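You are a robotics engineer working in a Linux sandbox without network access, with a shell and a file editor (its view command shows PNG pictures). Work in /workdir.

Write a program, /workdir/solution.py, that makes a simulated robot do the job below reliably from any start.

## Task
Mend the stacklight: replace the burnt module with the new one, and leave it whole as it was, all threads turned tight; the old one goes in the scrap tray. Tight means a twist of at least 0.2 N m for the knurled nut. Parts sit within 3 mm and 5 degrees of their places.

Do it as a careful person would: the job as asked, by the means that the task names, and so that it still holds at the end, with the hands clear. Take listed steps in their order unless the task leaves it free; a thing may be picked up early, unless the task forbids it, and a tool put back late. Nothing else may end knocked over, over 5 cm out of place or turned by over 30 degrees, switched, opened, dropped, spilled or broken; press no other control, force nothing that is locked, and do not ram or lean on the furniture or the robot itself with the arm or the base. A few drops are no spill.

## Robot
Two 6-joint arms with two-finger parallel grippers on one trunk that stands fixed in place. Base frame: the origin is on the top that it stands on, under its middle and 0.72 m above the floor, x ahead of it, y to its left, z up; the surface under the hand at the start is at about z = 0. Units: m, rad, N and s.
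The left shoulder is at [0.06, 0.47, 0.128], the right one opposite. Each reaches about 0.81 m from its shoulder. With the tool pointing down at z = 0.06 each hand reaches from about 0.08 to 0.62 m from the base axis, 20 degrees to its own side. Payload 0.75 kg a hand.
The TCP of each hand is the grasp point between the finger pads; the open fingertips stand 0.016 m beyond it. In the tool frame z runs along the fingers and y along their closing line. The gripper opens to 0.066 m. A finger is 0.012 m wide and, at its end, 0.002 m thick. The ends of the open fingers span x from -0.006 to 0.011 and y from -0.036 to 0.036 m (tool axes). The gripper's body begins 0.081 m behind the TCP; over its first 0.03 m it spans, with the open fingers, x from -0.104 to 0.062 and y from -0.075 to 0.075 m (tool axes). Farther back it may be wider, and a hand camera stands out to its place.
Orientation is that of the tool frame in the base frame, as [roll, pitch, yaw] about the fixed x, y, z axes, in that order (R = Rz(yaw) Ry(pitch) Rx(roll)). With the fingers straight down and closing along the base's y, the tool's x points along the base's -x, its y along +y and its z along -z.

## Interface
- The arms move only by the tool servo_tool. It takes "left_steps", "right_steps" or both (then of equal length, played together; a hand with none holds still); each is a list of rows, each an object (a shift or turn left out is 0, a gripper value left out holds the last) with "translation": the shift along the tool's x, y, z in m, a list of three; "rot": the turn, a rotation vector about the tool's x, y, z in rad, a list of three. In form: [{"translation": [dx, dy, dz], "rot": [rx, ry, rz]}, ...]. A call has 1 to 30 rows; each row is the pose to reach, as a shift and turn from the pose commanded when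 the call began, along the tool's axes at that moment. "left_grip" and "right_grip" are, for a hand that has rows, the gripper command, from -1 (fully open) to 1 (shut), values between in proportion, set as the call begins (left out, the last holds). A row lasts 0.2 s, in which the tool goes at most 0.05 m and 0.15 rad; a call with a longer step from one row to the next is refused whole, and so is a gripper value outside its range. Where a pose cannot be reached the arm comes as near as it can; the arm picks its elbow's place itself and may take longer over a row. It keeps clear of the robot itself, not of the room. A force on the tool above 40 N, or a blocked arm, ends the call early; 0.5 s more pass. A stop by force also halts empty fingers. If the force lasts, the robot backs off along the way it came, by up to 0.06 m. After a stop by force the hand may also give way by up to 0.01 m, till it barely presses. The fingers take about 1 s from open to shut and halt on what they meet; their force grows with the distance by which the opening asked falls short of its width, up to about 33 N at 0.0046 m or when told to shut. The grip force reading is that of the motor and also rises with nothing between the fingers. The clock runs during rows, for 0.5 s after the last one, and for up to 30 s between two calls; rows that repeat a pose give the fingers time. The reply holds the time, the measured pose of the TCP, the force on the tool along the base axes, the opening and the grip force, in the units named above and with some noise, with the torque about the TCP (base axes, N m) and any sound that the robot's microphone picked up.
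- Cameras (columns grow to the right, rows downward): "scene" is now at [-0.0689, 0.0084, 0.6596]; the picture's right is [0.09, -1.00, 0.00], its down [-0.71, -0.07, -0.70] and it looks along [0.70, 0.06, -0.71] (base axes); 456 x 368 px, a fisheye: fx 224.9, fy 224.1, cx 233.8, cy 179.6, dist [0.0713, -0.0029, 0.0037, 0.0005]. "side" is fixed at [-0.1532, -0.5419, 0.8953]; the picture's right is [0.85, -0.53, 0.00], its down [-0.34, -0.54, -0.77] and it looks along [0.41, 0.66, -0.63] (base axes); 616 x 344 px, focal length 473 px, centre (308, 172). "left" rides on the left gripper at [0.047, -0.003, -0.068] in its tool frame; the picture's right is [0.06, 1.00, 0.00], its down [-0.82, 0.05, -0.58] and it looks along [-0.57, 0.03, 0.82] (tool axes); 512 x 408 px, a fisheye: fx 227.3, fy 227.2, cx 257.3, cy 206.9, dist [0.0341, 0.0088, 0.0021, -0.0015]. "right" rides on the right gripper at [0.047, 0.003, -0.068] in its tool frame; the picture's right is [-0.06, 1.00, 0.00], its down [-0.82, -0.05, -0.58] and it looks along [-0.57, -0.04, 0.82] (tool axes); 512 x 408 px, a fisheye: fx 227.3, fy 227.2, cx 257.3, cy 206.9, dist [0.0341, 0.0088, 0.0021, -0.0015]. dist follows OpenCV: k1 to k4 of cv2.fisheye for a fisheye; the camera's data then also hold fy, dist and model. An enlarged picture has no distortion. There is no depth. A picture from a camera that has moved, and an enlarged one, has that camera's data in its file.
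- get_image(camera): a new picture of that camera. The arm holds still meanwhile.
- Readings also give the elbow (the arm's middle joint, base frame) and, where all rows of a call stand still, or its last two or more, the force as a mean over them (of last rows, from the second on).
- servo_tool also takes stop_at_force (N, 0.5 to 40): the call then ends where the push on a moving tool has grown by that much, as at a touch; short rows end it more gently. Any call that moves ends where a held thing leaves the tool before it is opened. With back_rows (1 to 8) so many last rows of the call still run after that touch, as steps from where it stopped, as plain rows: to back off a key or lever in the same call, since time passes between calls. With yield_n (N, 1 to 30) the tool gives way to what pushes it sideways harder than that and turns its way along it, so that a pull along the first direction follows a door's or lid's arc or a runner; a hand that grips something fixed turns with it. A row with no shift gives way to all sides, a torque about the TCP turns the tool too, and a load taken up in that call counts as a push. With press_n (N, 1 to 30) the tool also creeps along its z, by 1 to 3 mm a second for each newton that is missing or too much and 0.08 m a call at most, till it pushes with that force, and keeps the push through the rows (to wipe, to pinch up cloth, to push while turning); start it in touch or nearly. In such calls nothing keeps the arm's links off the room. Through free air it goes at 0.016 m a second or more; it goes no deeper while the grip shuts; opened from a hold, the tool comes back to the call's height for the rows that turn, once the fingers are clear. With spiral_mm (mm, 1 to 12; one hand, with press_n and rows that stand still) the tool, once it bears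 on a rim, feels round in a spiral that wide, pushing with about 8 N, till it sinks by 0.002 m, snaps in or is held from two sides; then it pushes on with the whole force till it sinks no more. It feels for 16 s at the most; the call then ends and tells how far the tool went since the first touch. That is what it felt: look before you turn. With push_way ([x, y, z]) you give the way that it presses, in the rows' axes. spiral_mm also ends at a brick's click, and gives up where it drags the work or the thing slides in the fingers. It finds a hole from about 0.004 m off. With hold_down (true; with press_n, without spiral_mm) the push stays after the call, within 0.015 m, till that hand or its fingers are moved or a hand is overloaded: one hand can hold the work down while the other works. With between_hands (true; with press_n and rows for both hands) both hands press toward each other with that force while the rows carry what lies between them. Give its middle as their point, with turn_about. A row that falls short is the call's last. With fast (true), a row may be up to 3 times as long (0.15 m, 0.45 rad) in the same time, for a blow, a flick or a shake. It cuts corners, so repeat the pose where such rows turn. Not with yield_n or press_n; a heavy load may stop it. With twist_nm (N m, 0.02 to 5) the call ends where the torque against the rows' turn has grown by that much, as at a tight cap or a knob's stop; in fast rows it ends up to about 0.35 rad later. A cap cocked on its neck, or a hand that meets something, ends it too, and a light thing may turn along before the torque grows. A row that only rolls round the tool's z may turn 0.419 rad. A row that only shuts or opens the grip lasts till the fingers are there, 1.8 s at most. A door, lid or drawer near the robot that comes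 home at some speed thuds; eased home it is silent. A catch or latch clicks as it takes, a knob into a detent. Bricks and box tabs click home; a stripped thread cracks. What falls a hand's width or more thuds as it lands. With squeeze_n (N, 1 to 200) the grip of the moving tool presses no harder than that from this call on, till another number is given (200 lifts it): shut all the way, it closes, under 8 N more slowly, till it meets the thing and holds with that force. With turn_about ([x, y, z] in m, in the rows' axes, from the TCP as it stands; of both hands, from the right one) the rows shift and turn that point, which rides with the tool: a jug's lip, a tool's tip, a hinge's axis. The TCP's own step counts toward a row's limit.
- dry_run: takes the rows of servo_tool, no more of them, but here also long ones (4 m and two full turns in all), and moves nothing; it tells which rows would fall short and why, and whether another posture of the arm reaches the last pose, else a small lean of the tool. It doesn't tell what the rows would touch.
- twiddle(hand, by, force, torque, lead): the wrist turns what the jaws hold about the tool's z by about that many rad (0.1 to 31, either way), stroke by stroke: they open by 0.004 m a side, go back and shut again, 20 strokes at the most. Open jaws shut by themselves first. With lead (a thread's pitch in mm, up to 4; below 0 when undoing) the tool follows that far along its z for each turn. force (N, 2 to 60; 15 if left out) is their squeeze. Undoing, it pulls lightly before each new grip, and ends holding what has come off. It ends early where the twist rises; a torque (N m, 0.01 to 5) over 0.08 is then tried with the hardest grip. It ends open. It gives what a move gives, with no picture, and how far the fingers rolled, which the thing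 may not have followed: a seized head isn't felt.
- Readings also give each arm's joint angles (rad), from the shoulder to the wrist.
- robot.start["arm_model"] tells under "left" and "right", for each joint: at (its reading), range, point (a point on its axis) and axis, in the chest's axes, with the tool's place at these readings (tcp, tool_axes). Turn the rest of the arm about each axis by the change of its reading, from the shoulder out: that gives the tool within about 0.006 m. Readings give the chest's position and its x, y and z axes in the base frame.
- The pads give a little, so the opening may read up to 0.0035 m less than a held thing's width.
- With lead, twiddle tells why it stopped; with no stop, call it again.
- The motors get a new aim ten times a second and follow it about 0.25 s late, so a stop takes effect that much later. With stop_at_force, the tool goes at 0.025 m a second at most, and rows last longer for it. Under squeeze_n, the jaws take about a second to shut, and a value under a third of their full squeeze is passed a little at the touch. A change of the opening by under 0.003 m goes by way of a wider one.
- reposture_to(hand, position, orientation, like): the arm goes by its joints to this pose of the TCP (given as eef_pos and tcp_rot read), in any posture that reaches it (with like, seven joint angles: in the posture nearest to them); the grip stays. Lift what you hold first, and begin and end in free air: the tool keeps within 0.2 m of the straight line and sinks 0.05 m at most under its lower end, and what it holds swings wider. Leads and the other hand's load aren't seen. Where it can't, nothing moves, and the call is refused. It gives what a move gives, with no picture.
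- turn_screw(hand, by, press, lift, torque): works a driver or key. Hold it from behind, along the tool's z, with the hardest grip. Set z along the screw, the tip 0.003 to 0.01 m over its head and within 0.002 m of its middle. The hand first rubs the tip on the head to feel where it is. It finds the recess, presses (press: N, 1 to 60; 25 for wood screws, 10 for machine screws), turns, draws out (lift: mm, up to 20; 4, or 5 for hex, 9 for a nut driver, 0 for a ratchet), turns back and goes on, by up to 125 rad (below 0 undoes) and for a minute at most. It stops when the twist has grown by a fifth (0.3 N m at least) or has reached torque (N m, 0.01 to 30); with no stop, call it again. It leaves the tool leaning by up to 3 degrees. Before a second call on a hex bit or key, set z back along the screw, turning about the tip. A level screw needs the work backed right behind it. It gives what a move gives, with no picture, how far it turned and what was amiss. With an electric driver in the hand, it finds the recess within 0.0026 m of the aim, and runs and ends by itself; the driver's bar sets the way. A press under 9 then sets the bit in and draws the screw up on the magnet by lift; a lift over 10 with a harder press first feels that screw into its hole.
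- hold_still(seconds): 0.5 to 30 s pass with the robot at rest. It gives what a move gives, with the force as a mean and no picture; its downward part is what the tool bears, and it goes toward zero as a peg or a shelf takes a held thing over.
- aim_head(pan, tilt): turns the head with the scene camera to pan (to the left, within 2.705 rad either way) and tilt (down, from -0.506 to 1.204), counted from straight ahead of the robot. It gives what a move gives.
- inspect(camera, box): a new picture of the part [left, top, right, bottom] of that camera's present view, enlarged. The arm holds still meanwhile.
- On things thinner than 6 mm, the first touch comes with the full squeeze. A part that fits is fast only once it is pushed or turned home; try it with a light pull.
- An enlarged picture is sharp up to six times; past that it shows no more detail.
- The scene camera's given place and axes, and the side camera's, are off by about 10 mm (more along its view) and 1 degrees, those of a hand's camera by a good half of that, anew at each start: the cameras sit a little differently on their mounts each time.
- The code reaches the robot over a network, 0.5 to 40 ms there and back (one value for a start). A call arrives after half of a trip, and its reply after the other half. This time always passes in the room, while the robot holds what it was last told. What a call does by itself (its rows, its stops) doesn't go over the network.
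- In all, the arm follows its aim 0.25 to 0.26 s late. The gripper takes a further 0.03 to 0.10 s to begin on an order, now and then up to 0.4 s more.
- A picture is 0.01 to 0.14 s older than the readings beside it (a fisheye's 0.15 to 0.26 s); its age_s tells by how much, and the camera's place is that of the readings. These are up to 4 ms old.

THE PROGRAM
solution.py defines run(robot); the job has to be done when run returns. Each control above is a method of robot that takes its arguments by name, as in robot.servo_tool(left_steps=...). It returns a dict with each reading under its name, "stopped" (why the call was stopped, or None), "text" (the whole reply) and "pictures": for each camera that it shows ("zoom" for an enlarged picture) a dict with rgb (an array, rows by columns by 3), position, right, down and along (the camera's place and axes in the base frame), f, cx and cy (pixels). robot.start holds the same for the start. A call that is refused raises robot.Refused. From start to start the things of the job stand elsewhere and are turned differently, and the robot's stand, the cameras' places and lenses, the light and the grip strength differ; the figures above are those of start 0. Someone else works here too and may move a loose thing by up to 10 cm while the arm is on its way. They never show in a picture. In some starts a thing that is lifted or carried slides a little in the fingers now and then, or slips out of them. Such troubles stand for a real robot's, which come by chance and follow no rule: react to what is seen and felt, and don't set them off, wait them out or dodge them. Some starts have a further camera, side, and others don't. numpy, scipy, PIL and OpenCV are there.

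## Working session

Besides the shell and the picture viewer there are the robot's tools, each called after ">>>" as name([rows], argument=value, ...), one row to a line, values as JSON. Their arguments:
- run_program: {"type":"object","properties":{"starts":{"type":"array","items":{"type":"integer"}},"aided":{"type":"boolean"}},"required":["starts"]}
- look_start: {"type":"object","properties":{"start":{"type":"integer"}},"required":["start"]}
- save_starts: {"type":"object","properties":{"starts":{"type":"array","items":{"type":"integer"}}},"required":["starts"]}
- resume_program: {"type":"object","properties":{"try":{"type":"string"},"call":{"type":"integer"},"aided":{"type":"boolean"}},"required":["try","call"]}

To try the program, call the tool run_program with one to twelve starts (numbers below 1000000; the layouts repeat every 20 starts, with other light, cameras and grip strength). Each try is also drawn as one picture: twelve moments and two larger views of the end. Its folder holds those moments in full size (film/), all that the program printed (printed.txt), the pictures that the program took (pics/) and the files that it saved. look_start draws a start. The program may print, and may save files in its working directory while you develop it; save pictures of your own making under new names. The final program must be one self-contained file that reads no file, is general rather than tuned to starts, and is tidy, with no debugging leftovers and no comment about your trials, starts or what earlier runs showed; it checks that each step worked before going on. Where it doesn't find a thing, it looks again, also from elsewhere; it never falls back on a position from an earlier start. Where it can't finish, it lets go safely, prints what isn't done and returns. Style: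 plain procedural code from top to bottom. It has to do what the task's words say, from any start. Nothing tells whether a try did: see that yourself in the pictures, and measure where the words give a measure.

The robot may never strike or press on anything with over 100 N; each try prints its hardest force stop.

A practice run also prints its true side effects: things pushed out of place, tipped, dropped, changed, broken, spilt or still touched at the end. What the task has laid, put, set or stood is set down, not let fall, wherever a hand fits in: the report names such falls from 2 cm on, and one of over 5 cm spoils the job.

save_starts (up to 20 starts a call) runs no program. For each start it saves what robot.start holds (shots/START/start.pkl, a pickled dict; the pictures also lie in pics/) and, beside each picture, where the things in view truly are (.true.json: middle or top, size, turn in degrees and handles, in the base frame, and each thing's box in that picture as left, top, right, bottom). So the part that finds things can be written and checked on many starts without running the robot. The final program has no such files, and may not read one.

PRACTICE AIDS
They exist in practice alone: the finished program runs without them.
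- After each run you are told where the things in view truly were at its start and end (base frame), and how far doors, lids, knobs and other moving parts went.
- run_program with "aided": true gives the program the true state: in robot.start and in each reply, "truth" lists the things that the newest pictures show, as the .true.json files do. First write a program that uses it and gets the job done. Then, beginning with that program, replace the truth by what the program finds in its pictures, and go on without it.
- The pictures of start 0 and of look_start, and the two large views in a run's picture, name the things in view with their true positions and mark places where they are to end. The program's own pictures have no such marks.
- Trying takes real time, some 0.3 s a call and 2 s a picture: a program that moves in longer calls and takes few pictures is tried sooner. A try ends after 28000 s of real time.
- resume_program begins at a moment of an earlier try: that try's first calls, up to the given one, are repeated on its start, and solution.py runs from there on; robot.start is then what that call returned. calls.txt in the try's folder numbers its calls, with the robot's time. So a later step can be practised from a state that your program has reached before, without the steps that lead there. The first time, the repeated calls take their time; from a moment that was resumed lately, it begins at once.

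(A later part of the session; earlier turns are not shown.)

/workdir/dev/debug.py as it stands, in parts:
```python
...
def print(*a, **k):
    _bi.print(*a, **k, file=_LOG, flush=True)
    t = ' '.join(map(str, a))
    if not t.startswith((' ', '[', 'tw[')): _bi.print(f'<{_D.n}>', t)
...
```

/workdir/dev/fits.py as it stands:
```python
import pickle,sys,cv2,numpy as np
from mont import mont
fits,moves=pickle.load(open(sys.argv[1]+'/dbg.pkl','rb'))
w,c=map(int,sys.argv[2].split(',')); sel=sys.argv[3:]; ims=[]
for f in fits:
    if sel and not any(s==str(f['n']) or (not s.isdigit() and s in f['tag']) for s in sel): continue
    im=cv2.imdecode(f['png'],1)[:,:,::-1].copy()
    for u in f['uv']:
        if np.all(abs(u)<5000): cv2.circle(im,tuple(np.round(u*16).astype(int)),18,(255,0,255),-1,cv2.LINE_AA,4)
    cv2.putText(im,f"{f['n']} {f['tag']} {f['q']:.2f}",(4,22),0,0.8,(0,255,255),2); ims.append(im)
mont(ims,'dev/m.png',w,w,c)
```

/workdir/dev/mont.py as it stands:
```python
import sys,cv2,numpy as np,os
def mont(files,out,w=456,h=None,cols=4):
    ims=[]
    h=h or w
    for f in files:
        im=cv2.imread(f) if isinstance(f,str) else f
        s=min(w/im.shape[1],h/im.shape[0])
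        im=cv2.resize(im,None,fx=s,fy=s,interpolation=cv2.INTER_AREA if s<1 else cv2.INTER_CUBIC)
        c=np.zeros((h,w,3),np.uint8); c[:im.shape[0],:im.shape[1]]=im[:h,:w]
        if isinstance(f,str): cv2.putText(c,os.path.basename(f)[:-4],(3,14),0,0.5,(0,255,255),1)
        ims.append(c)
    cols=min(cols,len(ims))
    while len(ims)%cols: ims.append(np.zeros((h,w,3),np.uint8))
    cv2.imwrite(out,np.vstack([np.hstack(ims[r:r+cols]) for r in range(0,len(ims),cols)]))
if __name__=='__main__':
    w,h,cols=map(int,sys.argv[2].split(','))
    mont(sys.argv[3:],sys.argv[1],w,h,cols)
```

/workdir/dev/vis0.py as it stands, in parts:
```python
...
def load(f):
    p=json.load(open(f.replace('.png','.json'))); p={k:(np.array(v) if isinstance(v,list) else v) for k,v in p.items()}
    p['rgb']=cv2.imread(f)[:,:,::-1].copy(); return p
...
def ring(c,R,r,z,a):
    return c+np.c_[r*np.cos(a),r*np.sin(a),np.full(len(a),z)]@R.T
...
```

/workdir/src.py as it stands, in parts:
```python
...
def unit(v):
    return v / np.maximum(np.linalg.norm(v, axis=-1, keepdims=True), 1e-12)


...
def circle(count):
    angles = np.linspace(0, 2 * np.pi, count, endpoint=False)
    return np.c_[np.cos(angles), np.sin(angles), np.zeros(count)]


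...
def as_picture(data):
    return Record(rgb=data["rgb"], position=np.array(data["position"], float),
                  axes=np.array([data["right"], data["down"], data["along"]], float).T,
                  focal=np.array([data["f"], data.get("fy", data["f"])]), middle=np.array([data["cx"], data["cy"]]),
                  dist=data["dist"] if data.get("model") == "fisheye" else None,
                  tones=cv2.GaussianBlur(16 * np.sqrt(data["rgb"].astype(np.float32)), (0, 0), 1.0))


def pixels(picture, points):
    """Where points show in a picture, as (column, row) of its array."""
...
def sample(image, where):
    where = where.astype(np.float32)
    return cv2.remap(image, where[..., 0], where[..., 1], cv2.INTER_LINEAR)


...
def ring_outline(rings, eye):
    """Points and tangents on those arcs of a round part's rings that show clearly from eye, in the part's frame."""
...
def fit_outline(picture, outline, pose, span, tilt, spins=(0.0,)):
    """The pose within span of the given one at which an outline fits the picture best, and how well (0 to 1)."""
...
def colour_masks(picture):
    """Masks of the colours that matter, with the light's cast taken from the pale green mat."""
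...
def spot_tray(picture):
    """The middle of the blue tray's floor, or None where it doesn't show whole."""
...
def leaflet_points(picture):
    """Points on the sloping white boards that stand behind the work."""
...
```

```bash
cd /workdir && grep -n -A40 "scrap left" runs/021_start13/log.txt | cut -c1-190 | head -48; echo; grep -A2 "look nut\|comes_off" runs/021_start7/log.txt | grep -v "^--" | cut -c1-175 | tail -32
```

```text
61:[214] t=249.1 scrap left burnt module
62-[215] t=249.1 park left burnt module
63-   [219] look burnt module q=0.93 d=[-0.1  0.8 -0.3] tilt=[0.9 0.9] hand=[ 1.  -0.3  2.9] true [0.168, 0.003, 0.077] yaw -108.0 tilt 1 err [-5.4 -1.3  0.1]
64-   [221-227] lower f0=2.9 lead=2.8 off=[ 0.4 -0.1 20.3] F=[0.3, 0.5, 10.5]
65-[229] t=263.4 pick_up burnt module
66-   camera right [ 8.  -6.5 -6.8] 0.83
67-   [236] look burnt module q=0.99 d=[13.7 17.3  5. ] tilt=[ 1.2 -0.3] hand=[10.4 15.6 59. ] true [0.164, 0.003, 0.016] yaw -109.0 tilt 0 err [97.7 62.3  5. ]
68-   [239] look burnt module q=0.98 d=[ 0.7 -0.3 -0.2] tilt=[ 0.8 -0.9] hand=[-3.   3.2 24.8] true [0.164, 0.003, 0.016] yaw -109.0 tilt 0 err [98.4 62.   4.8]
69-   [240-246] lower f0=2.0 lead=0.0 off=[ 1.  -0.7 -0.1] F=[1.6, 3.1, 3.9]
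70-[248] t=288.5 scrap right burnt module
71-   [258] look burnt module q=0.88 d=[-0.2 -0.2  1.7] tilt=[-0.2  0.5] hand=[ 4.6 -0.4  3.3] true [0.164, 0.003, 0.016] yaw -109.0 tilt 0 err [224.5 -38.3  76.6]
72-   [260-267] lower f0=3.5 lead=6.8 off=[ 0.6  1.8 24.7] F=[6.1, 4.5, 12.8]
73-[271] t=321.6 pick_up new module
74-   [275] look new module q=1.00 d=[-16.3  26.2   7.8] tilt=[ 1.6 -1.1] hand=[30.1 21.  55.3] true [0.385, -0.034, 0.02] yaw -85.0 tilt 0 err [-3.3  0.2  3.8]
75-   [278] look new module q=0.96 d=[ 1.  -0.2 -0.7] tilt=[ 1.1 -1. ] hand=[ 2.5  1.7 25.5] true [0.385, -0.034, 0.02] yaw -85.0 tilt 0 err [-2.3  0.   3. ]
76-   [279-285] lower f0=1.2 lead=0.0 off=[-0.4  0.  -0.5] F=[-1.7, -2.2, 3.1]
77-[287] t=339.7 park right new module
78-   [291] look new module q=0.79 d=[0.5 0.6 2.3] tilt=[0.7 2.2] hand=[ 0.8 -0.5  1.8] true [0.26, -0.021, 0.06] yaw 6.0 tilt 3 err [-1.6  1.5  3.2]
79-   [293-302] lower f0=-1.0 lead=2.0 off=[ 0.5  1.  24.7] F=[1.0, 2.6, 9.6]
80-[304] t=356.8 pick_up new module
81-   [309] look new module q=0.97 d=[5.6 6.2 0.6] tilt=[3.2 1.1] hand=[-3.8  5.  66.9] true [0.258, -0.018, 0.016] yaw 6.0 tilt 0 err [-7.4 -2.8  0.6]
82-   [312] look new module q=0.95 d=[ 2.5  0.1 -0.2] tilt=[2.8 0.9] hand=[-3.3  0.2 25.6] true [0.258, -0.018, 0.016] yaw 6.0 tilt 0 err [-4.9 -2.7  0.4]
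83-   [313-318] lower f0=4.0 lead=0.0 off=[ 1.   0.9 -0.7] F=[0.7, -2.6, 3.9]
84-[320] t=381.0 thread_on new module
85-   [323] look new module q=0.88 d=[ 0.6 -0.9  0.3] tilt=[1.3 0.3] hand=[ 1.5 -0.3  2.4] true [0.32, 0.138, 0.249] yaw -73.0 tilt 1 err [-3.9 -2.2  0.7]
86-   [325-334] lower f0=5.2 lead=0.0 off=[ 0.4  0.4 -0.7] F=[9.5, -11.5, 5.0]
87-   [336-346] lower f0=5.0 lead=1.3 off=[0.4 0.  9.7] F=[3.6, -3.9, 10.5]
88-   [350] look new module q=0.88 d=[-0.7  0.6  0. ] tilt=[1.1 1.5] hand=[  3.4   3.6 113.6] true [0.315, 0.141, 0.118] yaw -74.0 tilt 0 err [-6.2 -5.   0.6]
89-[350] t=409.9 pick_up red module
90-   [354] look red module q=0.96 d=[-1.5  3.6  1.6] tilt=[1.8 0. ] hand=[ 7.3 -2.7 66.5] true [0.132, 0.235, 0.016] yaw -106.0 tilt 0 err [-8.5 -3.4  1.6]
91-   [357] look red module q=0.96 d=[ 2.1  0.2 -1.4] tilt=[0.8 0.6] hand=[ 1.2  2.  26.5] true [0.132, 0.235, 0.016] yaw -106.0 tilt 0 err [-6.4 -3.2  0.2]
92-   [358-365] lower f0=4.5 lead=0.0 off=[0.2 0.3 0.4] F=[-0.1, -0.5, 4.9]
93-[367] t=427.3 thread_on red module
94-   [370] look red module q=0.84 d=[-0.1  0.6  1.3] tilt=[0.7 1. ] hand=[ 1.5 -0.5 -4.8] true [0.315, 0.14, 0.254] yaw -88.0 tilt 0 err [-4.4 -0.8  1.4]
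95-   [372-378] lower f0=5.0 lead=0.0 off=[0.6 0.3 0.3] F=[8.7, -11.7, 4.9]
96-   [380-388] lower f0=2.7 lead=1.7 off=[0.  0.4 8.3] F=[6.0, -6.3, 8.2]
97-   [392] look red module q=0.88 d=[-0.9  0.2 -0.1] tilt=[1.1 1.5] hand=[ 0.5  2.2 90.4] true [0.315, 0.14, 0.15] yaw -90.0 tilt 0 err [-5.8 -3.5  0.5]
98-[392] t=450.9 pick_up buzzer
99-   [396] look buzzer q=0.96 d=[-0.9  5.2 -0.6] tilt=[2.7 1. ] hand=[ 0.7 -8.1 69.6] true [0.167, 0.13, 0.011] yaw 163.0 tilt 0 err [-6.9 -4.8 -0.6]
100-   [399] look buzzer q=0.96 d=[2.5 1.9 1. ] tilt=[1.2 2.4] hand=[ 4.8 -1.5 23.8] true [0.167, 0.13, 0.011] yaw 163.0 tilt 0 err [-4.4 -3.   0.4]
101-   [400-405] lower f0=3.5 lead=0.0 off=[-0.3 -0.3 -0.2] F=[0.5, -0.6, 5.0]

   [11] look nut q=0.77 d=[10.7 -8.7  1.5] tilt=[-1.  -1.3] hand=[-14.7   3.6  52.1] true [0.266, 0.14, 0.21] yaw -90.0 tilt 0 err [7.7 7.3 1.5]
   [14] look nut q=0.80 d=[-0.5 -0.3  0.4] tilt=[-1.2 -1.5] hand=[-0.8 -2.5 36. ] true [0.266, 0.14, 0.21] yaw -90.0 tilt 0 err [7.3 7.  1.9]
   [17] look nut q=0.83 d=[-0.2 -0.5  0.3] tilt=[-1.5 -1.8] hand=[ 0.6 -2.  26.9] true [0.266, 0.14, 0.21] yaw -90.0 tilt 0 err [7.  6.5 2.2]
   -> scene_error [ 0.016  -0.0095  0.    ] nut [0.273  0.1465 0.2232]
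[17] t=19.9 unscrew
   [20] look nut q=0.75 d=[-0.1 -0.   0.2] tilt=[-1.5 -1.8] hand=[-2.2 -2.1 34.5] true [0.266, 0.14, 0.21] yaw -90.0 tilt 0 err [6.9 6.5 2.4]
   [23] look nut q=0.77 d=[ 0.2 -0.3 -1.1] tilt=[-2.2 -0. ] hand=[ 0.7 -1.3 29.5] true [0.266, 0.14, 0.21] yaw -90.0 tilt 0 err [7.1 6.2 1.3]
   [24-30] lower f0=4.8 lead=0.0 off=[ 0.1 -0.2 -0.2] F=[1.6, -4.7, 2.9]
   [34] look nut q=0.88 d=[-0.8 -2.7 -1.8] tilt=[-1.4 -1.8] hand=[-2.   3.   1.2] true [0.266, 0.14, 0.21] yaw -90.0 tilt 0 err [ 6.3  3.4 -0.5]
   [41] look nut q=0.79 d=[ 0.3 -0.1  1. ] tilt=[-1.5 -1.8] hand=[-0.5  1.   1.5] true [0.266, 0.14, 0.211] yaw -135.0 tilt 0 err [ 6.6  3.3 -0.5]
   [48] look nut q=0.83 d=[0.  0.1 0.9] tilt=[-1.5 -1.8] hand=[-1.5  0.2  2.7] true [0.266, 0.14, 0.212] yaw 178.0 tilt 0 err [ 6.6  3.4 -0.6]
   [54] look nut q=0.78 d=[-0.1  0.2  0.9] tilt=[-1.5 -1.8] hand=[-1.7  0.3  2.6] true [0.266, 0.14, 0.212] yaw 132.0 tilt 0 err [6.5 3.6 0.3]
   [60] look nut q=0.82 d=[0.  0.1 0.7] tilt=[-1.5 -1.8] hand=[-1.3  0.1  2.8] true [0.266, 0.14, 0.213] yaw 86.0 tilt 0 err [6.5 3.7 0. ]
   [66] look nut q=0.82 d=[ 0.2 -0.2  1.1] tilt=[-1.5 -1.8] hand=[-1.3  0.2  4. ] true [0.266, 0.14, 0.214] yaw 40.0 tilt 0 err [6.7 3.5 0.1]
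   [73] look nut q=0.81 d=[ 0.  -0.   0.5] tilt=[-1.5 -1.8] hand=[-2.  -0.7  3.5] true [0.266, 0.14, 0.215] yaw -5.0 tilt 0 err [ 6.7  3.5 -0.4]
   [80] look nut q=0.81 d=[-0.1  0.4  0.9] tilt=[-1.5 -1.9] hand=[-2.7 -0.9  2.1] true [0.266, 0.14, 0.216] yaw -51.0 tilt 0 err [ 6.7  3.8 -0.5]
   [86] look nut q=0.83 d=[-0.2  0.3  0.2] tilt=[-1.5 -1.8] hand=[-1.7 -0.   2.1] true [0.266, 0.14, 0.216] yaw -96.0 tilt 0 err [ 6.5  4.1 -0.3]
   [92] look nut q=0.78 d=[ 0.1 -0.4 -0.2] tilt=[-1.5 -1.8] hand=[-2.  -0.5  2.4] true [0.266, 0.14, 0.216] yaw -142.0 tilt 0 err [ 6.6  3.7 -0.5]
   [98] look nut q=0.83 d=[-0.2  0.3 -0.1] tilt=[-1.5 -1.8] hand=[-1.6 -0.1  3.6] true [0.266, 0.14, 0.216] yaw 172.0 tilt 0 err [ 6.4  4.  -0.6]
   [105] look nut q=0.78 d=[-0.1 -0.3  0.2] tilt=[-1.5 -1.9] hand=[-2.5  0.3  3.6] true [0.266, 0.14, 0.216] yaw 128.0 tilt 0 err [ 6.3  3.7 -0.4]
   [112] look nut q=0.80 d=[ 0.1  0.3 -0.2] tilt=[-1.5 -1.9] hand=[-2.  -0.7  3.2] true [0.266, 0.14, 0.216] yaw 82.0 tilt 0 err [ 6.4  4.  -0.6]
   [119] look nut q=0.81 d=[ 0.1 -0.2  0.4] tilt=[-1.5 -1.9] hand=[-2.1 -0.2  2.5] true [0.266, 0.14, 0.216] yaw 37.0 tilt 0 err [ 6.5  3.8 -0.2]
   [125] look nut q=0.81 d=[ 0.   0.1 -0.1] tilt=[-1.5 -1.8] hand=[-1.2 -0.3  3.1] true [0.266, 0.14, 0.216] yaw -8.0 tilt 0 err [ 6.5  3.9 -0.4]
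   [132] look nut q=0.80 d=[ 0.1  0.1 -0.1] tilt=[-1.5 -1.8] hand=[-1.9 -0.9  3.6] true [0.266, 0.14, 0.216] yaw -53.0 tilt 0 err [ 6.6  4.  -0.5]
Stopped: the nut does not come off. Not done: [('nut', 'bench'), ('cover', 'bench'), ('buzzer', 'bench'), ('red module', 'bench'), ('burnt module', 'tray'), ('new module', 'st
END t 205.2 calls 135
```

```bash
cd /workdir && grep -v "look nut" runs/021_start9/log.txt | cut -c1-190 | head -48; echo; tail -12 runs/021_start2/log.txt | cut -c1-190; grep -B6 -A8 Setback runs/021_start15/log.txt | cut -c1-190; grep tw runs/021_start1[35]/log.txt | cut -c1-400 | tail -22 | grep -o "tw\[[^ ]*" | tr '\n' ' '
```

```text
[0] t=0.0 find_stacklight
[6] t=4.7 choose_worker
   -> left [-60.  15.]
   camera left [ 1.1 -0.8 -2.2] 0.99
   -> scene_error [ 0.0219 -0.0093  0.    ] nut [ 0.3179 -0.0063  0.2192]
[17] t=21.6 unscrew
[17] t=21.6 stroke_span
   -> [-0.7999999999999999, 0.7]
   [24-27] lower f0=8.7 lead=0.0 off=[-0.4  0.  -1.2] F=[10.6, -21.1, 7.5]
[101] t=143.9 nut_comes_off
   -> False
[111] t=157.0 nut_comes_off
   -> False
[120] t=169.7 nut_comes_off
   -> False
[129] t=182.9 nut_comes_off
   -> False
[138] t=195.7 nut_comes_off
   -> False
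[147] t=208.2 nut_comes_off
   -> False
[156] t=220.6 nut_comes_off
   -> False
[166] t=233.7 nut_comes_off
   -> False
[175] t=246.5 nut_comes_off
   -> False
[184] t=259.6 nut_comes_off
   -> False
[193] t=271.6 nut_comes_off
   -> False
[202] t=284.4 nut_comes_off
   -> False
[212] t=297.4 nut_comes_off
   -> False
[221] t=310.8 nut_comes_off
   -> False
[230] t=323.3 nut_comes_off
   -> True
   [232] t=325.9 STOP None ['left hand out of reach, approached as far as the arm can: row 3 (row 3: the arm is stretched; short by 0.006 m and 0.0 rad)']
[235] t=329.4 park left nut
   [241-247] lower f0=4.3 lead=3.0 off=[ 1.4 -1.2 20.5] F=[-0.1, 0.7, 12.5]
[249] t=343.6 take_off cover
   [252] look cover q=0.86 d=[-0.9  1.6  1. ] tilt=[ 2.8 -0.8] hand=[12.7 -1.4 43.9] true [0.316, -0.009, 0.194] yaw 32.0 tilt 0 err [ 0.2  4.6 -1.3]
   [255] look cover q=0.88 d=[ 1.2 -0.1  0.3] tilt=[ 2.7 -0.8] hand=[ 4.4  0.3 13.9] true [0.316, -0.009, 0.194] yaw 32.0 tilt 0 err [ 1.3  4.6 -0.9]
   [256-257] lower f0=6.1 lead=0.0 off=[-0.7 -0.1 -0.3] F=[10.1, -19.4, 7.4]
   [260] look cover q=0.88 d=[ 1.2 -0.5  0. ] tilt=[ 2.3 -0.1] hand=[ 0.5 -0.1 10. ] true [0.316, -0.009, 0.194] yaw 32.0 tilt 0 err [ 2.2  3.8 -1.2]
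   [263] look cover q=0.89 d=[ 0.9 -0.4  0.3] tilt=[2.1 0.6] hand=[ 0.4 -0.  10.1] true [0.316, -0.01, 0.255] yaw 32.0 tilt 1 err [ 2.   4.2 -0.8]

   [274] look burnt module q=0.90 d=[ 0.1 -0.8  0.4] tilt=[-1.3 -1.6] hand=[ 2.6 -0.1  4.9] true [0.263, 0.142, 0.251] yaw -90.0 tilt 1 err [ 2.  -1.1 -0.1]
[274] t=346.6 scrap left burnt module
   [279] look burnt module q=0.91 d=[-0.2 -0.7 -1. ] tilt=[-2.2 -0.5] hand=[ 2.6 -0.1  4.9] true [0.199, -0.003, 0.098] yaw -104.0 tilt 1 err [ 0.1 -2.  -0.1]
   [281-287] lower f0=3.3 lead=3.8 off=[-0.4 -0.5 20.4] F=[1.0, -1.3, 9.0]
[291] t=366.4 pick_up new module
   camera right [ 2.6  0.3 -0.6] 1.0
   [297] look new module q=0.99 d=[ 0.8 -6.6  2.6] tilt=[1.5 2. ] hand=[-26.3  -5.6  48.6] true [0.322, 0.098, 0.016] yaw 20.0 tilt 0 err [ 1.8 -5.6  2.6]
   [300] look new module q=0.89 d=[1.8 0.7 0.7] tilt=[1.9 0.4] hand=[0.3 4.8 9.5] true [0.322, 0.098, 0.016] yaw 20.0 tilt 0 err [ 3.5 -4.9  3.3]
   [301-305] lower f0=-2.1 lead=0.0 off=[-0.7 -0.7 -0.2] F=[7.5, 10.8, 2.1]
[307] t=385.2 park right new module
Stopped: there is no free place for the new module. Not done: [('new module', 'stack'), ('red module', 'stack'), ('buzzer', 'stack'), ('cover', 'stack'), ('nut', 'stack')]
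END t 385.2 calls 308
   [271-277] lower f0=4.1 lead=0.0 off=[0.4 0.1 0. ] F=[0.4, -2.1, 4.5]
[279] t=322.2 thread_on new module
   [282] look new module q=0.83 d=[ 0.4 -1.5  0.3] tilt=[ 0.8 -0.9] hand=[0.6 0.2 3.9] true [0.268, 0.184, 0.254] yaw 179.0 tilt 4 err [-3.8  6.3  1.1]
   [284-294] lower f0=5.0 lead=0.0 off=[-0.3 -0.4 -1.1] F=[5.2, -7.5, 4.1]
   [296-304] lower f0=7.4 lead=3.2 off=[ 2.7 -0.1  8.6] F=[3.5, -2.8, 15.3]
   [308] look new module q=0.24 d=[-3.5 -2.9 -3.2] tilt=[0.4 0.4] hand=[  3.6  -7.1 119.9] true [0.265, 0.19, 0.118] yaw 178.0 tilt 0 err [-7.9  3.1 -1.7]
Setback: the new module does not show in its place.
[308] t=349.8 regain_footing new module
   [312] look new module q=0.91 d=[-6.2 -3.  -0.3] tilt=[3.7 1.6] hand=[  1.   -6.8 121.8] true [0.265, 0.19, 0.118] yaw 178.0 tilt 0 err [-10.5   3.1   1.2]
[312] t=352.9 pick_up red module
   [316] look red module q=0.96 d=[-0.5 -6.7  0.2] tilt=[1.9 2.8] hand=[ 1.  -3.2 68.4] true [0.253, 0.412, 0.016] yaw -47.0 tilt 0 err [-5.5 -4.7  0.2]
   [319] look red module q=0.85 d=[ 1.7  3.1 -0.1] tilt=[2.1 2.5] hand=[ 4.1  4.2 23.6] true [0.253, 0.412, 0.016] yaw -47.0 tilt 0 err [-3.8 -1.6  0.1]
   [320-327] lower f0=4.1 lead=0.0 off=[-0.3 -0.3  0.3] F=[1.7, 0.0, 4.4]
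[329] t=370.8 thread_on red module
   [332] look red module q=0.81 d=[ 1.  -1.9  0.5] tilt=[ 0.3 -0.4] hand=[ 0.2  0.6 -4.2] true [0.265, 0.19, 0.254] yaw -87.0 tilt 4 err [-3.7  6.8  1.2]
tw[-0.21:-0.01] tw[-0.29:0.01] tw[-0.37:0.06] tw[-0.45:0.01] tw[2.69:0.03] tw[0.68:0.03] tw[-1.31:0.01] tw[-2.74:0.04] tw[2.68:-0.01] tw[0.69:0.05] tw[-1.31:0.06] tw[-2.73:0.03] tw[2.69:0.02] tw[0.69:0.03] tw[-1.31:0.06] tw[-2.73:0.06] tw[2.69:0.05] tw[0.69:0.07] tw[-1.31:0.05] tw[-2.73:0.05] tw[2.69:0.05] tw[0.69:0.04] tw[-1.32:0.04] tw[-2.73:0.06] tw[2.69:0.06] tw[0.69:0.05] tw[-1.31:0.07] tw[-2.73:0.04] tw[2.69:0.03] tw[0.69:0.03] tw[-1.31:0.03] tw[-2.73:0.05] tw[2.69:0.08] tw[2.61:0.06] tw[0.61:0.08] tw[0.53:0.05] tw[-1.47:0.05] tw[-2.47:-0.15] tw[-2.49:0.26] tw[-2.58:0.14] tw[-2.65:0.30] tw[2.73:0.31] tw[2.65:0.28] tw[2.56:0.12] tw[2.50:0.27] tw[2.42:0.36] tw[-0.19:-0.02] tw[-0.27:-0.01] tw[-0.34:0.01] tw[-0.42:-0.03] tw[2.71:0.02] tw[0.71:0.03] tw[-1.29:0.05] tw[-2.71:0.04] tw[2.71:0.04] tw[0.71:0.08] tw[0.63:0.06] tw[0.55:0.10] tw[0.47:0.06] tw[0.39:0.05] tw[-1.61:0.03] tw[-2.70:0.06] tw[2.71:0.09] tw[2.63:0.06] tw[2.56:0.07] tw[2.47:0.08] tw[2.39:0.04] tw[0.39:0.06] tw[0.31:0.09] tw[0.24:0.08] tw[0.15:0.05] tw[-1.85:0.01] tw[-2.71:0.07] tw[2.71:0.03] tw[0.71:0.02] tw[-1.29:0.08] tw[-1.37:0.08] tw[-1.45:0.07] tw[-1.53:0.07] tw[-1.61:0.03] tw[-2.70:0.05] tw[2.71:0.05] tw[0.71:0.05] tw[-1.29:0.04] tw[-2.71:0.02] tw[2.71:0.06] tw[2.63:0.05] tw[0.64:0.07] tw[0.56:0.06] tw[0.48:0.05] tw[-1.53:0.09] tw[-1.61:0.03] tw[-2.70:0.09] tw[2.71:0.05] tw[0.72:0.05] tw[-1.28:0.04] tw[-2.22:-0.22] tw[-2.25:0.19] tw[-2.33:0.23] tw[-2.40:0.30] tw[-2.49:0.28] tw[-2.58:0.17] tw[-2.65:0.25] tw[2.75:0.28] tw[2.67:0.20] tw[2.59:0.22] tw[2.52:0.32] 
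```

```bash
cd /workdir && grep -A8 "park right\|park left cover" runs/021_start9/log.txt | cut -c1-190 | head -10; python3 - <<'E'
import pickle
f,m=pickle.load(open('runs/021_start9/dbg.pkl','rb')); print([(x['n'],x['tag'],round(x['q'],2)) for x in f][-22:])
E
python3 dev/fits.py runs/021_start9 400,3 101 260 263 267 269 239; ls runs/021_start1/pics | tail -4;  ls runs/021_start2/pics | tail -4
```

```text
[263] t=357.7 park left cover
   [267] look cover q=0.35 d=[-0.8  2.2  1.7] tilt=[-2.3  2.4] hand=[ 2.3 -0.2  7.6] true [0.16, 0.068, 0.053] yaw 44.0 tilt 22 err [1.7 7.8 0.2]
   [269] look cover q=0.44 d=[ 12.5 -12.2  -6. ] tilt=[-3.6 -2.1] hand=[-15.9  -0.4  18.8] true [0.16, 0.068, 0.053] yaw 44.0 tilt 22 err [15.  -6.6 -7.6]
Setback: the cover does not show properly in the hand.
[269] t=363.9 regain_footing cover
[269] t=363.9 park left cover
   [273] look cover q=0.35 d=[-0.9  1.4  2.8] tilt=[-3.2  2.6] hand=[ 2.5 -0.2  7.2] true [0.379, 0.151, 0.057] yaw 47.0 tilt 22 err [-0.4  5.8  0.9]
   [275] look cover q=0.43 d=[0.4 0.4 1.6] tilt=[-3.1  6.1] hand=[ 1.5 -0.   8.9] true [0.38, 0.151, 0.057] yaw 47.0 tilt 22 err [-0.1  4.8 -0.4]
Setback: the cover does not show properly in the hand.
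[275] t=370.4 regain_footing cover
[(218, 'nut', 0.75), (227, 'nut', 0.74), (234, 'nut', 0.72), (239, 'nut', 0.59), (252, 'cover', 0.86), (255, 'cover', 0.88), (260, 'cover', 0.88), (263, 'cover', 0.89), (267, 'cover', 0.35), (269, 'cover', 0.44), (273, 'cover', 0.35), (275, 'cover', 0.43), (279, 'cover', 0.35), (281, 'cover', 0.4), (285, 'cover', 0.27), (287, 'cover', 0.41), (291, 'cover', 0.36), (293, 'cover', 0.41), (297, 'cover', 0.29), (299, 'cover', 0.49), (303, 'cover', 0.34), (305, 'cover', 0.41)]
250_zoom.json
250_zoom.png
251_zoom.json
251_zoom.png
339_zoom.json
339_zoom.png
347_zoom.json
347_zoom.png
```

View /workdir/dev/m.png

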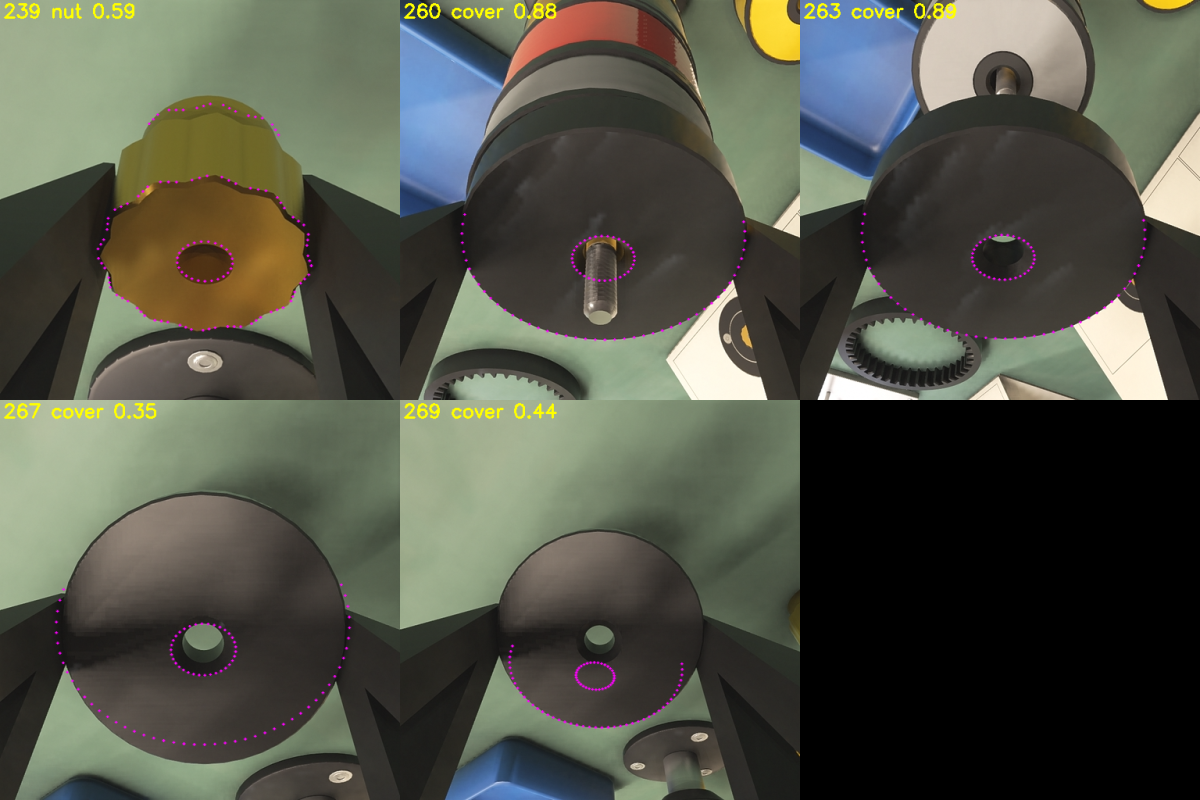

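```bash
cd /workdir && for r in runs/021_start* runs/019_start*; do echo $r; sed -n 4,7p $r/log.txt 2>/dev/null| cut -c1-150; done; python3 dev/fits.py runs/021_start15 400,3 11 14 17
```

```text
runs/021_start1
   camera left [ 5.  -2.4 -6.5] 0.99
   [11] look nut q=0.69 d=[-12.3 -21.5   0.9] tilt=[-0.6  1.4] hand=[-14.5 -20.2  53.3] true [0.266, 0.24, 0.21] yaw -90.0 tilt 0 err [-3.3 -9.5  0.9]
   [14] look nut q=0.71 d=[-1.3  0.5 -1.6] tilt=[-0.6  2.3] hand=[ 5.  -2.2 37.6] true [0.266, 0.24, 0.21] yaw -90.0 tilt 0 err [-4.6 -9.  -0.7]
   [17] look nut q=0.79 d=[ 0.4  1.  -0.2] tilt=[-0.4  3. ] hand=[ 1.7  1.1 18.7] true [0.266, 0.24, 0.21] yaw -90.0 tilt 0 err [-4.2 -8.  -0.9]
runs/021_start13
   camera left [13.6 -4.7 -9.7] 0.96
   [11] look nut q=0.93 d=[-18.1  -3.4   0.3] tilt=[0.9 1.4] hand=[  4.9 -19.   53.5] true [0.316, 0.14, 0.21] yaw -90.0 tilt 0 err [-5.1 -2.4  0.3]
   [14] look nut q=0.82 d=[0.1 0.4 1.3] tilt=[1.  1.6] hand=[ 2.9 -1.7 26.9] true [0.316, 0.14, 0.21] yaw -90.0 tilt 0 err [-5.  -2.   1.6]
   [17] look nut q=0.83 d=[ 0.2 -0.3 -1.1] tilt=[1.1 1.5] hand=[-0.7 -0.1 24.9] true [0.316, 0.14, 0.21] yaw -90.0 tilt 0 err [-4.8 -2.4  0.5]
runs/021_start15
   camera left [-3.1  4.3  3.4] 1.0
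   [11] look nut q=0.79 d=[-9.8 15.7  2.5] tilt=[0.3 0.3] hand=[17.  -0.6 50.5] true [0.266, 0.19, 0.21] yaw -90.0 tilt 0 err [-6.8  5.7  2.5]
   [14] look nut q=0.65 d=[ 1.5  0.2 -0.8] tilt=[0.3 0.3] hand=[ 4.4  1.2 32.8] true [0.266, 0.19, 0.21] yaw -90.0 tilt 0 err [-5.4  6.   1.6]
   [17] look nut q=0.55 d=[ 0.6  0.4 -0.1] tilt=[0.4 0.2] hand=[-0.8  1.6 25. ] true [0.266, 0.19, 0.21] yaw -90.0 tilt 0 err [-4.8  6.3  1.5]
runs/021_start2
   camera left [ 2.5 -1.4  0.9] 1.0
   [11] look nut q=0.99 d=[ 5.1 14.4  1.4] tilt=[-1.3 -0.8] hand=[ 8.6 12.1 52.7] true [0.266, 0.14, 0.21] yaw -90.0 tilt 0 err [2.1 0.4 1.4]
   [14] look nut q=0.85 d=[ 0.1 -0.7 -1.6] tilt=[-1.7 -1. ] hand=[ 4.5  2.7 32.2] true [0.266, 0.14, 0.21] yaw -90.0 tilt 0 err [ 2.3 -0.3 -0.3]
   [17] look nut q=0.86 d=[-0.7  0.5  1.5] tilt=[-1.8 -0.7] hand=[ 1.6 -0.1 21.9] true [0.266, 0.14, 0.21] yaw -90.0 tilt 0 err [1.5 0.3 1.2]
runs/021_start7
   camera left [ 0.9 -2.3  3.8] 1.0
   [11] look nut q=0.77 d=[10.7 -8.7  1.5] tilt=[-1.  -1.3] hand=[-14.7   3.6  52.1] true [0.266, 0.14, 0.21] yaw -90.0 tilt 0 err [7.7 7.3 1.5]
   [14] look nut q=0.80 d=[-0.5 -0.3  0.4] tilt=[-1.2 -1.5] hand=[-0.8 -2.5 36. ] true [0.266, 0.14, 0.21] yaw -90.0 tilt 0 err [7.3 7.  1.9]
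   [17] look nut q=0.83 d=[-0.2 -0.5  0.3] tilt=[-1.5 -1.8] hand=[ 0.6 -2.  26.9] true [0.266, 0.14, 0.21] yaw -90.0 tilt 0 err [7.  6.5 2.2]
runs/021_start9
   camera left [ 1.1 -0.8 -2.2] 0.99
   [11] look nut q=0.89 d=[21.4 -8.8 -4.4] tilt=[ 2.3 -0.8] hand=[-4.  12.2 57. ] true [0.316, -0.01, 0.21] yaw -90.0 tilt 0 err [ 1.4  4.2 -4.4]
   [14] look nut q=0.90 d=[ 0.2 -0.5  2.3] tilt=[ 2.2 -0.8] hand=[ 8.7 -2.3 30. ] true [0.316, -0.01, 0.21] yaw -90.0 tilt 0 err [ 1.5  3.7 -2.1]
   [17] look nut q=0.91 d=[0.4 0.1 0.2] tilt=[ 2.2 -0.7] hand=[ 7.4  0.1 16.9] true [0.316, -0.01, 0.21] yaw -90.0 tilt 0 err [ 1.9  3.7 -1.8]
runs/019_start3
runs/019_start5
```

View /workdir/dev/m.png

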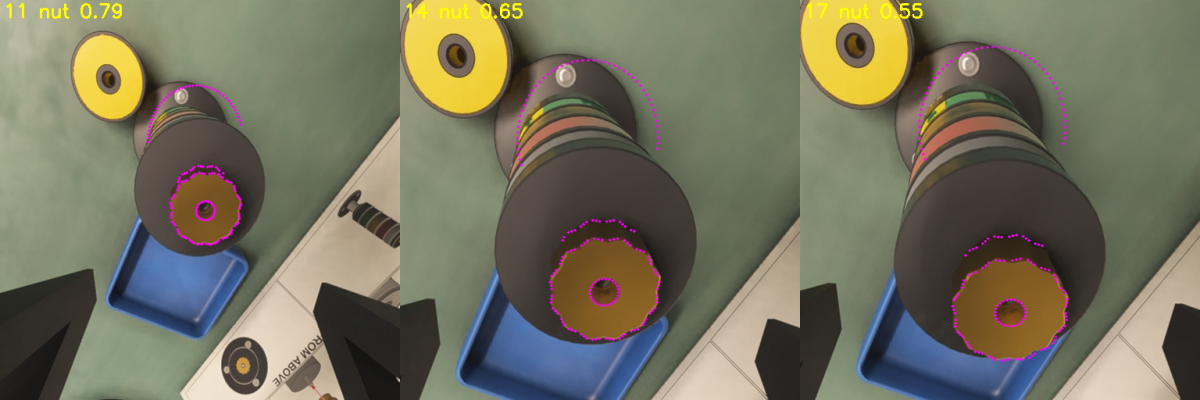

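```bash
cd /workdir && cat > dev/load.py <<'E'
import sys; sys.path.insert(0,'/workdir')
import json,glob,pickle,os,cv2,numpy as np
import src
from src import Record
def pic(path):
    d=json.load(open(path[:-4]+'.json')); d['rgb']=cv2.imread(path)[...,::-1].copy(); return src.as_picture(d)
def fitpic(f):
    rgb=cv2.imdecode(f['png'],1); p=Record(**f['pic']); p.rgb=rgb; p.tones=cv2.GaussianBlur(16*np.sqrt(rgb.astype(np.float32)),(0,0),1.0); return p
def fits(run): return pickle.load(open(run+'/dbg.pkl','rb'))[0]
E
ls runs/021_start1/pics | head; cat runs/021_start1/pics/251_zoom.json | head -c 600; echo; python3 - <<'E'
import sys; sys.path.insert(0,'dev')
from load import *
from src import *
np.set_printoptions(precision=3,suppress=True,linewidth=200)
ims=[]
for r in ['021_start1','021_start2']:
    f=sorted(glob.glob(f'runs/{r}/pics/*scene.png'))[-1]; p=pic(f); L=leaflet_points(p); L0=L[L[:,2]==0]; print(f,L0[L0[:,0]<0.5])
    w=colour_masks(p)['white']; im=p.rgb.copy(); im[w>0]=im[w>0]//2+np.array([127,0,127],np.uint8); ims.append(im)
    z=sorted(glob.glob(f'runs/{r}/pics/*zoom.png'))[-1]; p=pic(z); print(z,spot_tray(p)); ims.append(cv2.resize(p.rgb,(368,368)))
cv2.imwrite('dev/m.png',np.vstack([np.hstack(ims[:2]),np.hstack(ims[2:])])[...,::-1])
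E
```

```text
000_left.json
000_left.png
000_right.json
000_right.png
000_scene.json
000_scene.png
000_side.json
000_side.png
004_scene.json
004_scene.png
{"position": [-0.0934, 0.0318, 0.6381], "right": [0.4313, -0.9022, 0.0], "down": [-0.7836, -0.3747, -0.4955], "along": [0.4471, 0.2137, -0.8686], "f": 255.2, "cx": 239.4, "cy": 218.9, "age_s": 0.195}
runs/021_start1/pics/004_scene.png [[ 0.323 -0.6    0.   ]
 [ 0.323 -0.582  0.   ]
 [ 0.323 -0.564  0.   ]
 [ 0.326 -0.546  0.   ]
 [ 0.422 -0.528  0.   ]
 [ 0.302 -0.51   0.   ]
 [ 0.281 -0.492  0.   ]
 [ 0.281 -0.474  0.   ]
 [ 0.281 -0.456  0.   ]
 [ 0.281 -0.438  0.   ]
 [ 0.281 -0.42   0.   ]
 [ 0.281 -0.402  0.   ]
 [ 0.281 -0.384  0.   ]
 [ 0.281 -0.366  0.   ]
 [ 0.281 -0.348  0.   ]
 [ 0.281 -0.33   0.   ]
 [ 0.281 -0.312  0.   ]
 [ 0.281 -0.294  0.   ]
 [ 0.281 -0.276  0.   ]
 [ 0.308  0.066  0.   ]
 [ 0.308  0.084  0.   ]
 [ 0.308  0.102  0.   ]]
runs/021_start1/pics/251_zoom.png [0.355 0.101 0.004]
runs/021_start2/pics/004_scene.png [[ 0.26  -0.6    0.   ]
 [ 0.26  -0.582  0.   ]
 [ 0.26  -0.564  0.   ]
 [ 0.26  -0.546  0.   ]
 [ 0.26  -0.528  0.   ]
 [ 0.26  -0.51   0.   ]
 [ 0.26  -0.492  0.   ]
 [ 0.26  -0.474  0.   ]
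 [ 0.26  -0.456  0.   ]
 [ 0.26  -0.438  0.   ]
 [ 0.26  -0.42   0.   ]
 [ 0.263 -0.402  0.   ]
 [ 0.497 -0.06   0.   ]
 [ 0.494 -0.042  0.   ]
 [ 0.488 -0.024  0.   ]
 [ 0.485 -0.006  0.   ]
 [ 0.482  0.012  0.   ]
 [ 0.476  0.03   0.   ]
 [ 0.473  0.048  0.   ]
 [ 0.467  0.066  0.   ]
 [ 0.467  0.084  0.   ]
 [ 0.458  0.102  0.   ]
 [ 0.458  0.12   0.   ]
 [ 0.452  0.138  0.   ]
 [ 0.449  0.156  0.   ]
 [ 0.449  0.174  0.   ]
 [ 0.44   0.192  0.   ]
 [ 0.434  0.21   0.   ]
 [ 0.434  0.228  0.   ]
 [ 0.428  0.246  0.   ]
 [ 0.428  0.264  0.   ]
 [ 0.428  0.282  0.   ]
 [ 0.428  0.3    0.   ]
 [ 0.458  0.318  0.   ]
 [ 0.494  0.336  0.   ]]
runs/021_start2/pics/347_zoom.png [ 0.192 -0.018  0.004]
```

View /workdir/dev/m.png

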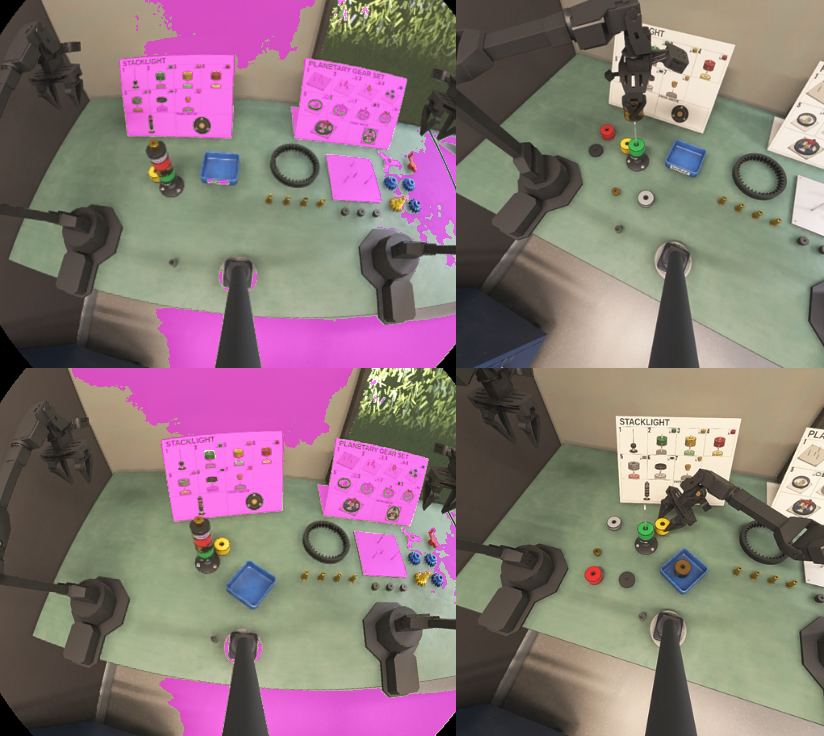

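```bash
cd /workdir && cat > dev/t12.py <<'E'
import sys; sys.path.insert(0,'dev')
from load import *
from src import *
np.set_printoptions(precision=2,suppress=True,linewidth=200)
from collections import defaultdict
D=defaultdict(list)
for r in sorted(glob.glob('runs/01[789]*')+glob.glob('runs/021*')):
    F=fits(r)
    for f in F:
        if f['tag'] in('fingers','nut') or f['q']<0.6 or not f.get('truth'): continue
        if np.linalg.norm(f['c']-f['truth']['centre'])>0.045: continue
        p=fitpic(f); ring=lambda rs:np.median(sample(p.rgb.astype(np.float32),pixels(p,f['c']+np.array([r*circle(24) for r in rs])@f['R'].T)).reshape(-1,3),0)
        a=np.log(ring([0.013,0.017,0.021])+8); b=np.log(ring([0.0065,0.0075])+8)
        D[f['tag']].append([a[0]-a[1],a[2]-a[1],a.max(),b[0]-b[1],b[2]-b[1],b.max()])
for k,v in D.items():
    v=np.array(v); print(k,len(v),'\n  min',v.min(0),'\n  med',np.median(v,0),'\n  max',v.max(0))
import time
for r in sorted(glob.glob('runs/01[789]*')+glob.glob('runs/021*')):
    out=[]
    for f in [f for f in fits(r) if f.get('more')][:3]:
        p=fitpic(f); t=time.time()
        (c,R),q=fit_outline(p,lambda eye:ring_outline([(0.042,0.218)],eye),(f['c'],np.eye(3)),(0.03,0.03,0.002),1e-3)
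        up=unit(f['c']-(c-0.218*R[:,2])); out.append(f"{np.degrees(up[:2])} q{q:.2f} dz{(c-f['c'])[2]*1e3:.0f}")
    print(r,np.degrees(f['R'][:2,2]),out,round(time.time()-t,2))
E
python3 dev/t12.py
```

```text
cover 64 
  min [ 0.03 -0.1   4.05  0.03 -0.1   4.06] 
  med [ 0.07 -0.07  4.29  0.07 -0.07  4.28] 
  max [ 0.1  -0.04  4.48  0.11 -0.04  4.49]
buzzer 60 
  min [ 0.02 -0.1   4.6   0.03 -0.08  4.05] 
  med [ 0.06 -0.07  5.08  0.07 -0.07  4.28] 
  max [ 0.1  -0.04  5.44  0.11 -0.03  5.1 ]
red module 60 
  min [ 1.14 -0.14  5.08  0.03 -0.09  4.05] 
  med [ 1.47 -0.05  5.33  0.08 -0.07  4.28] 
  max [ 1.62 -0.02  5.57  0.13 -0.03  4.63]
burnt module 41 
  min [ 0.22 -0.69  4.52  0.03 -0.11  4.11] 
  med [ 0.29 -0.61  4.77  0.07 -0.07  4.28] 
  max [ 0.35 -0.47  5.2   0.12 -0.03  4.72]
new module 28 
  min [ 0.03 -2.05  5.18  0.03 -0.12  3.93] 
  med [ 0.15 -1.49  5.49  0.09 -0.07  4.45] 
  max [ 0.29 -0.9   5.57  0.13 -0.04  4.99]
runs/017_start0 [-0.14 -0.15] ['[0.07 0.01] q1.00 dz5', '[ 0.06 -0.13] q0.96 dz5', '[ 0.08 -0.13] q1.00 dz5'] 0.29
runs/018_start0 [-0.12 -0.14] ['[ 0.15 -0.11] q1.00 dz6', '[-0.31  0.08] q0.94 dz-1', '[ 0.1  -0.13] q1.00 dz5'] 0.34
runs/019_start3 [-0.62 -2.8 ] ['[-0.44 -2.76] q0.95 dz-2', '[-0.47 -2.93] q0.85 dz0', '[-0.62 -2.84] q0.92 dz-0'] 0.42
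runs/019_start5 [ 1.44 -0.31] ['[2.43 0.55] q0.97 dz5', '[2.2  0.41] q0.88 dz2', '[2.03 0.76] q0.88 dz3'] 0.33
runs/021_start1 [-0.41  3.02] ['[-0.84  3.51] q0.76 dz-1', '[-0.59  3.62] q0.77 dz2', '[-0.51  3.59] q0.80 dz2'] 0.35
runs/021_start13 [1.09 1.48] ['[0.83 1.52] q0.81 dz12', '[0.97 1.65] q0.88 dz6', '[1.   1.52] q0.91 dz7'] 0.22
runs/021_start15 [0.37 0.21] ['[3.65 1.61] q0.80 dz5', '[3.51 1.48] q0.84 dz-1', '[3.58 1.52] q0.85 dz-0'] 0.38
runs/021_start2 [-1.82 -0.74] ['[-1.67 -0.97] q0.81 dz-5', '[-1.68 -1.01] q0.81 dz-0', '[-1.54 -0.75] q0.91 dz3'] 0.36
runs/021_start7 [-1.51 -1.81] ['[-1.5  -1.85] q0.94 dz-3', '[-1.49 -1.82] q0.90 dz-1', '[-1.5  -1.82] q0.87 dz-1'] 0.23
runs/021_start9 [ 2.25 -0.73] ['[ 2.92 -1.02] q0.96 dz8', '[ 2.17 -0.75] q0.87 dz4', '[ 2.21 -0.71] q0.86 dz3'] 0.39
```

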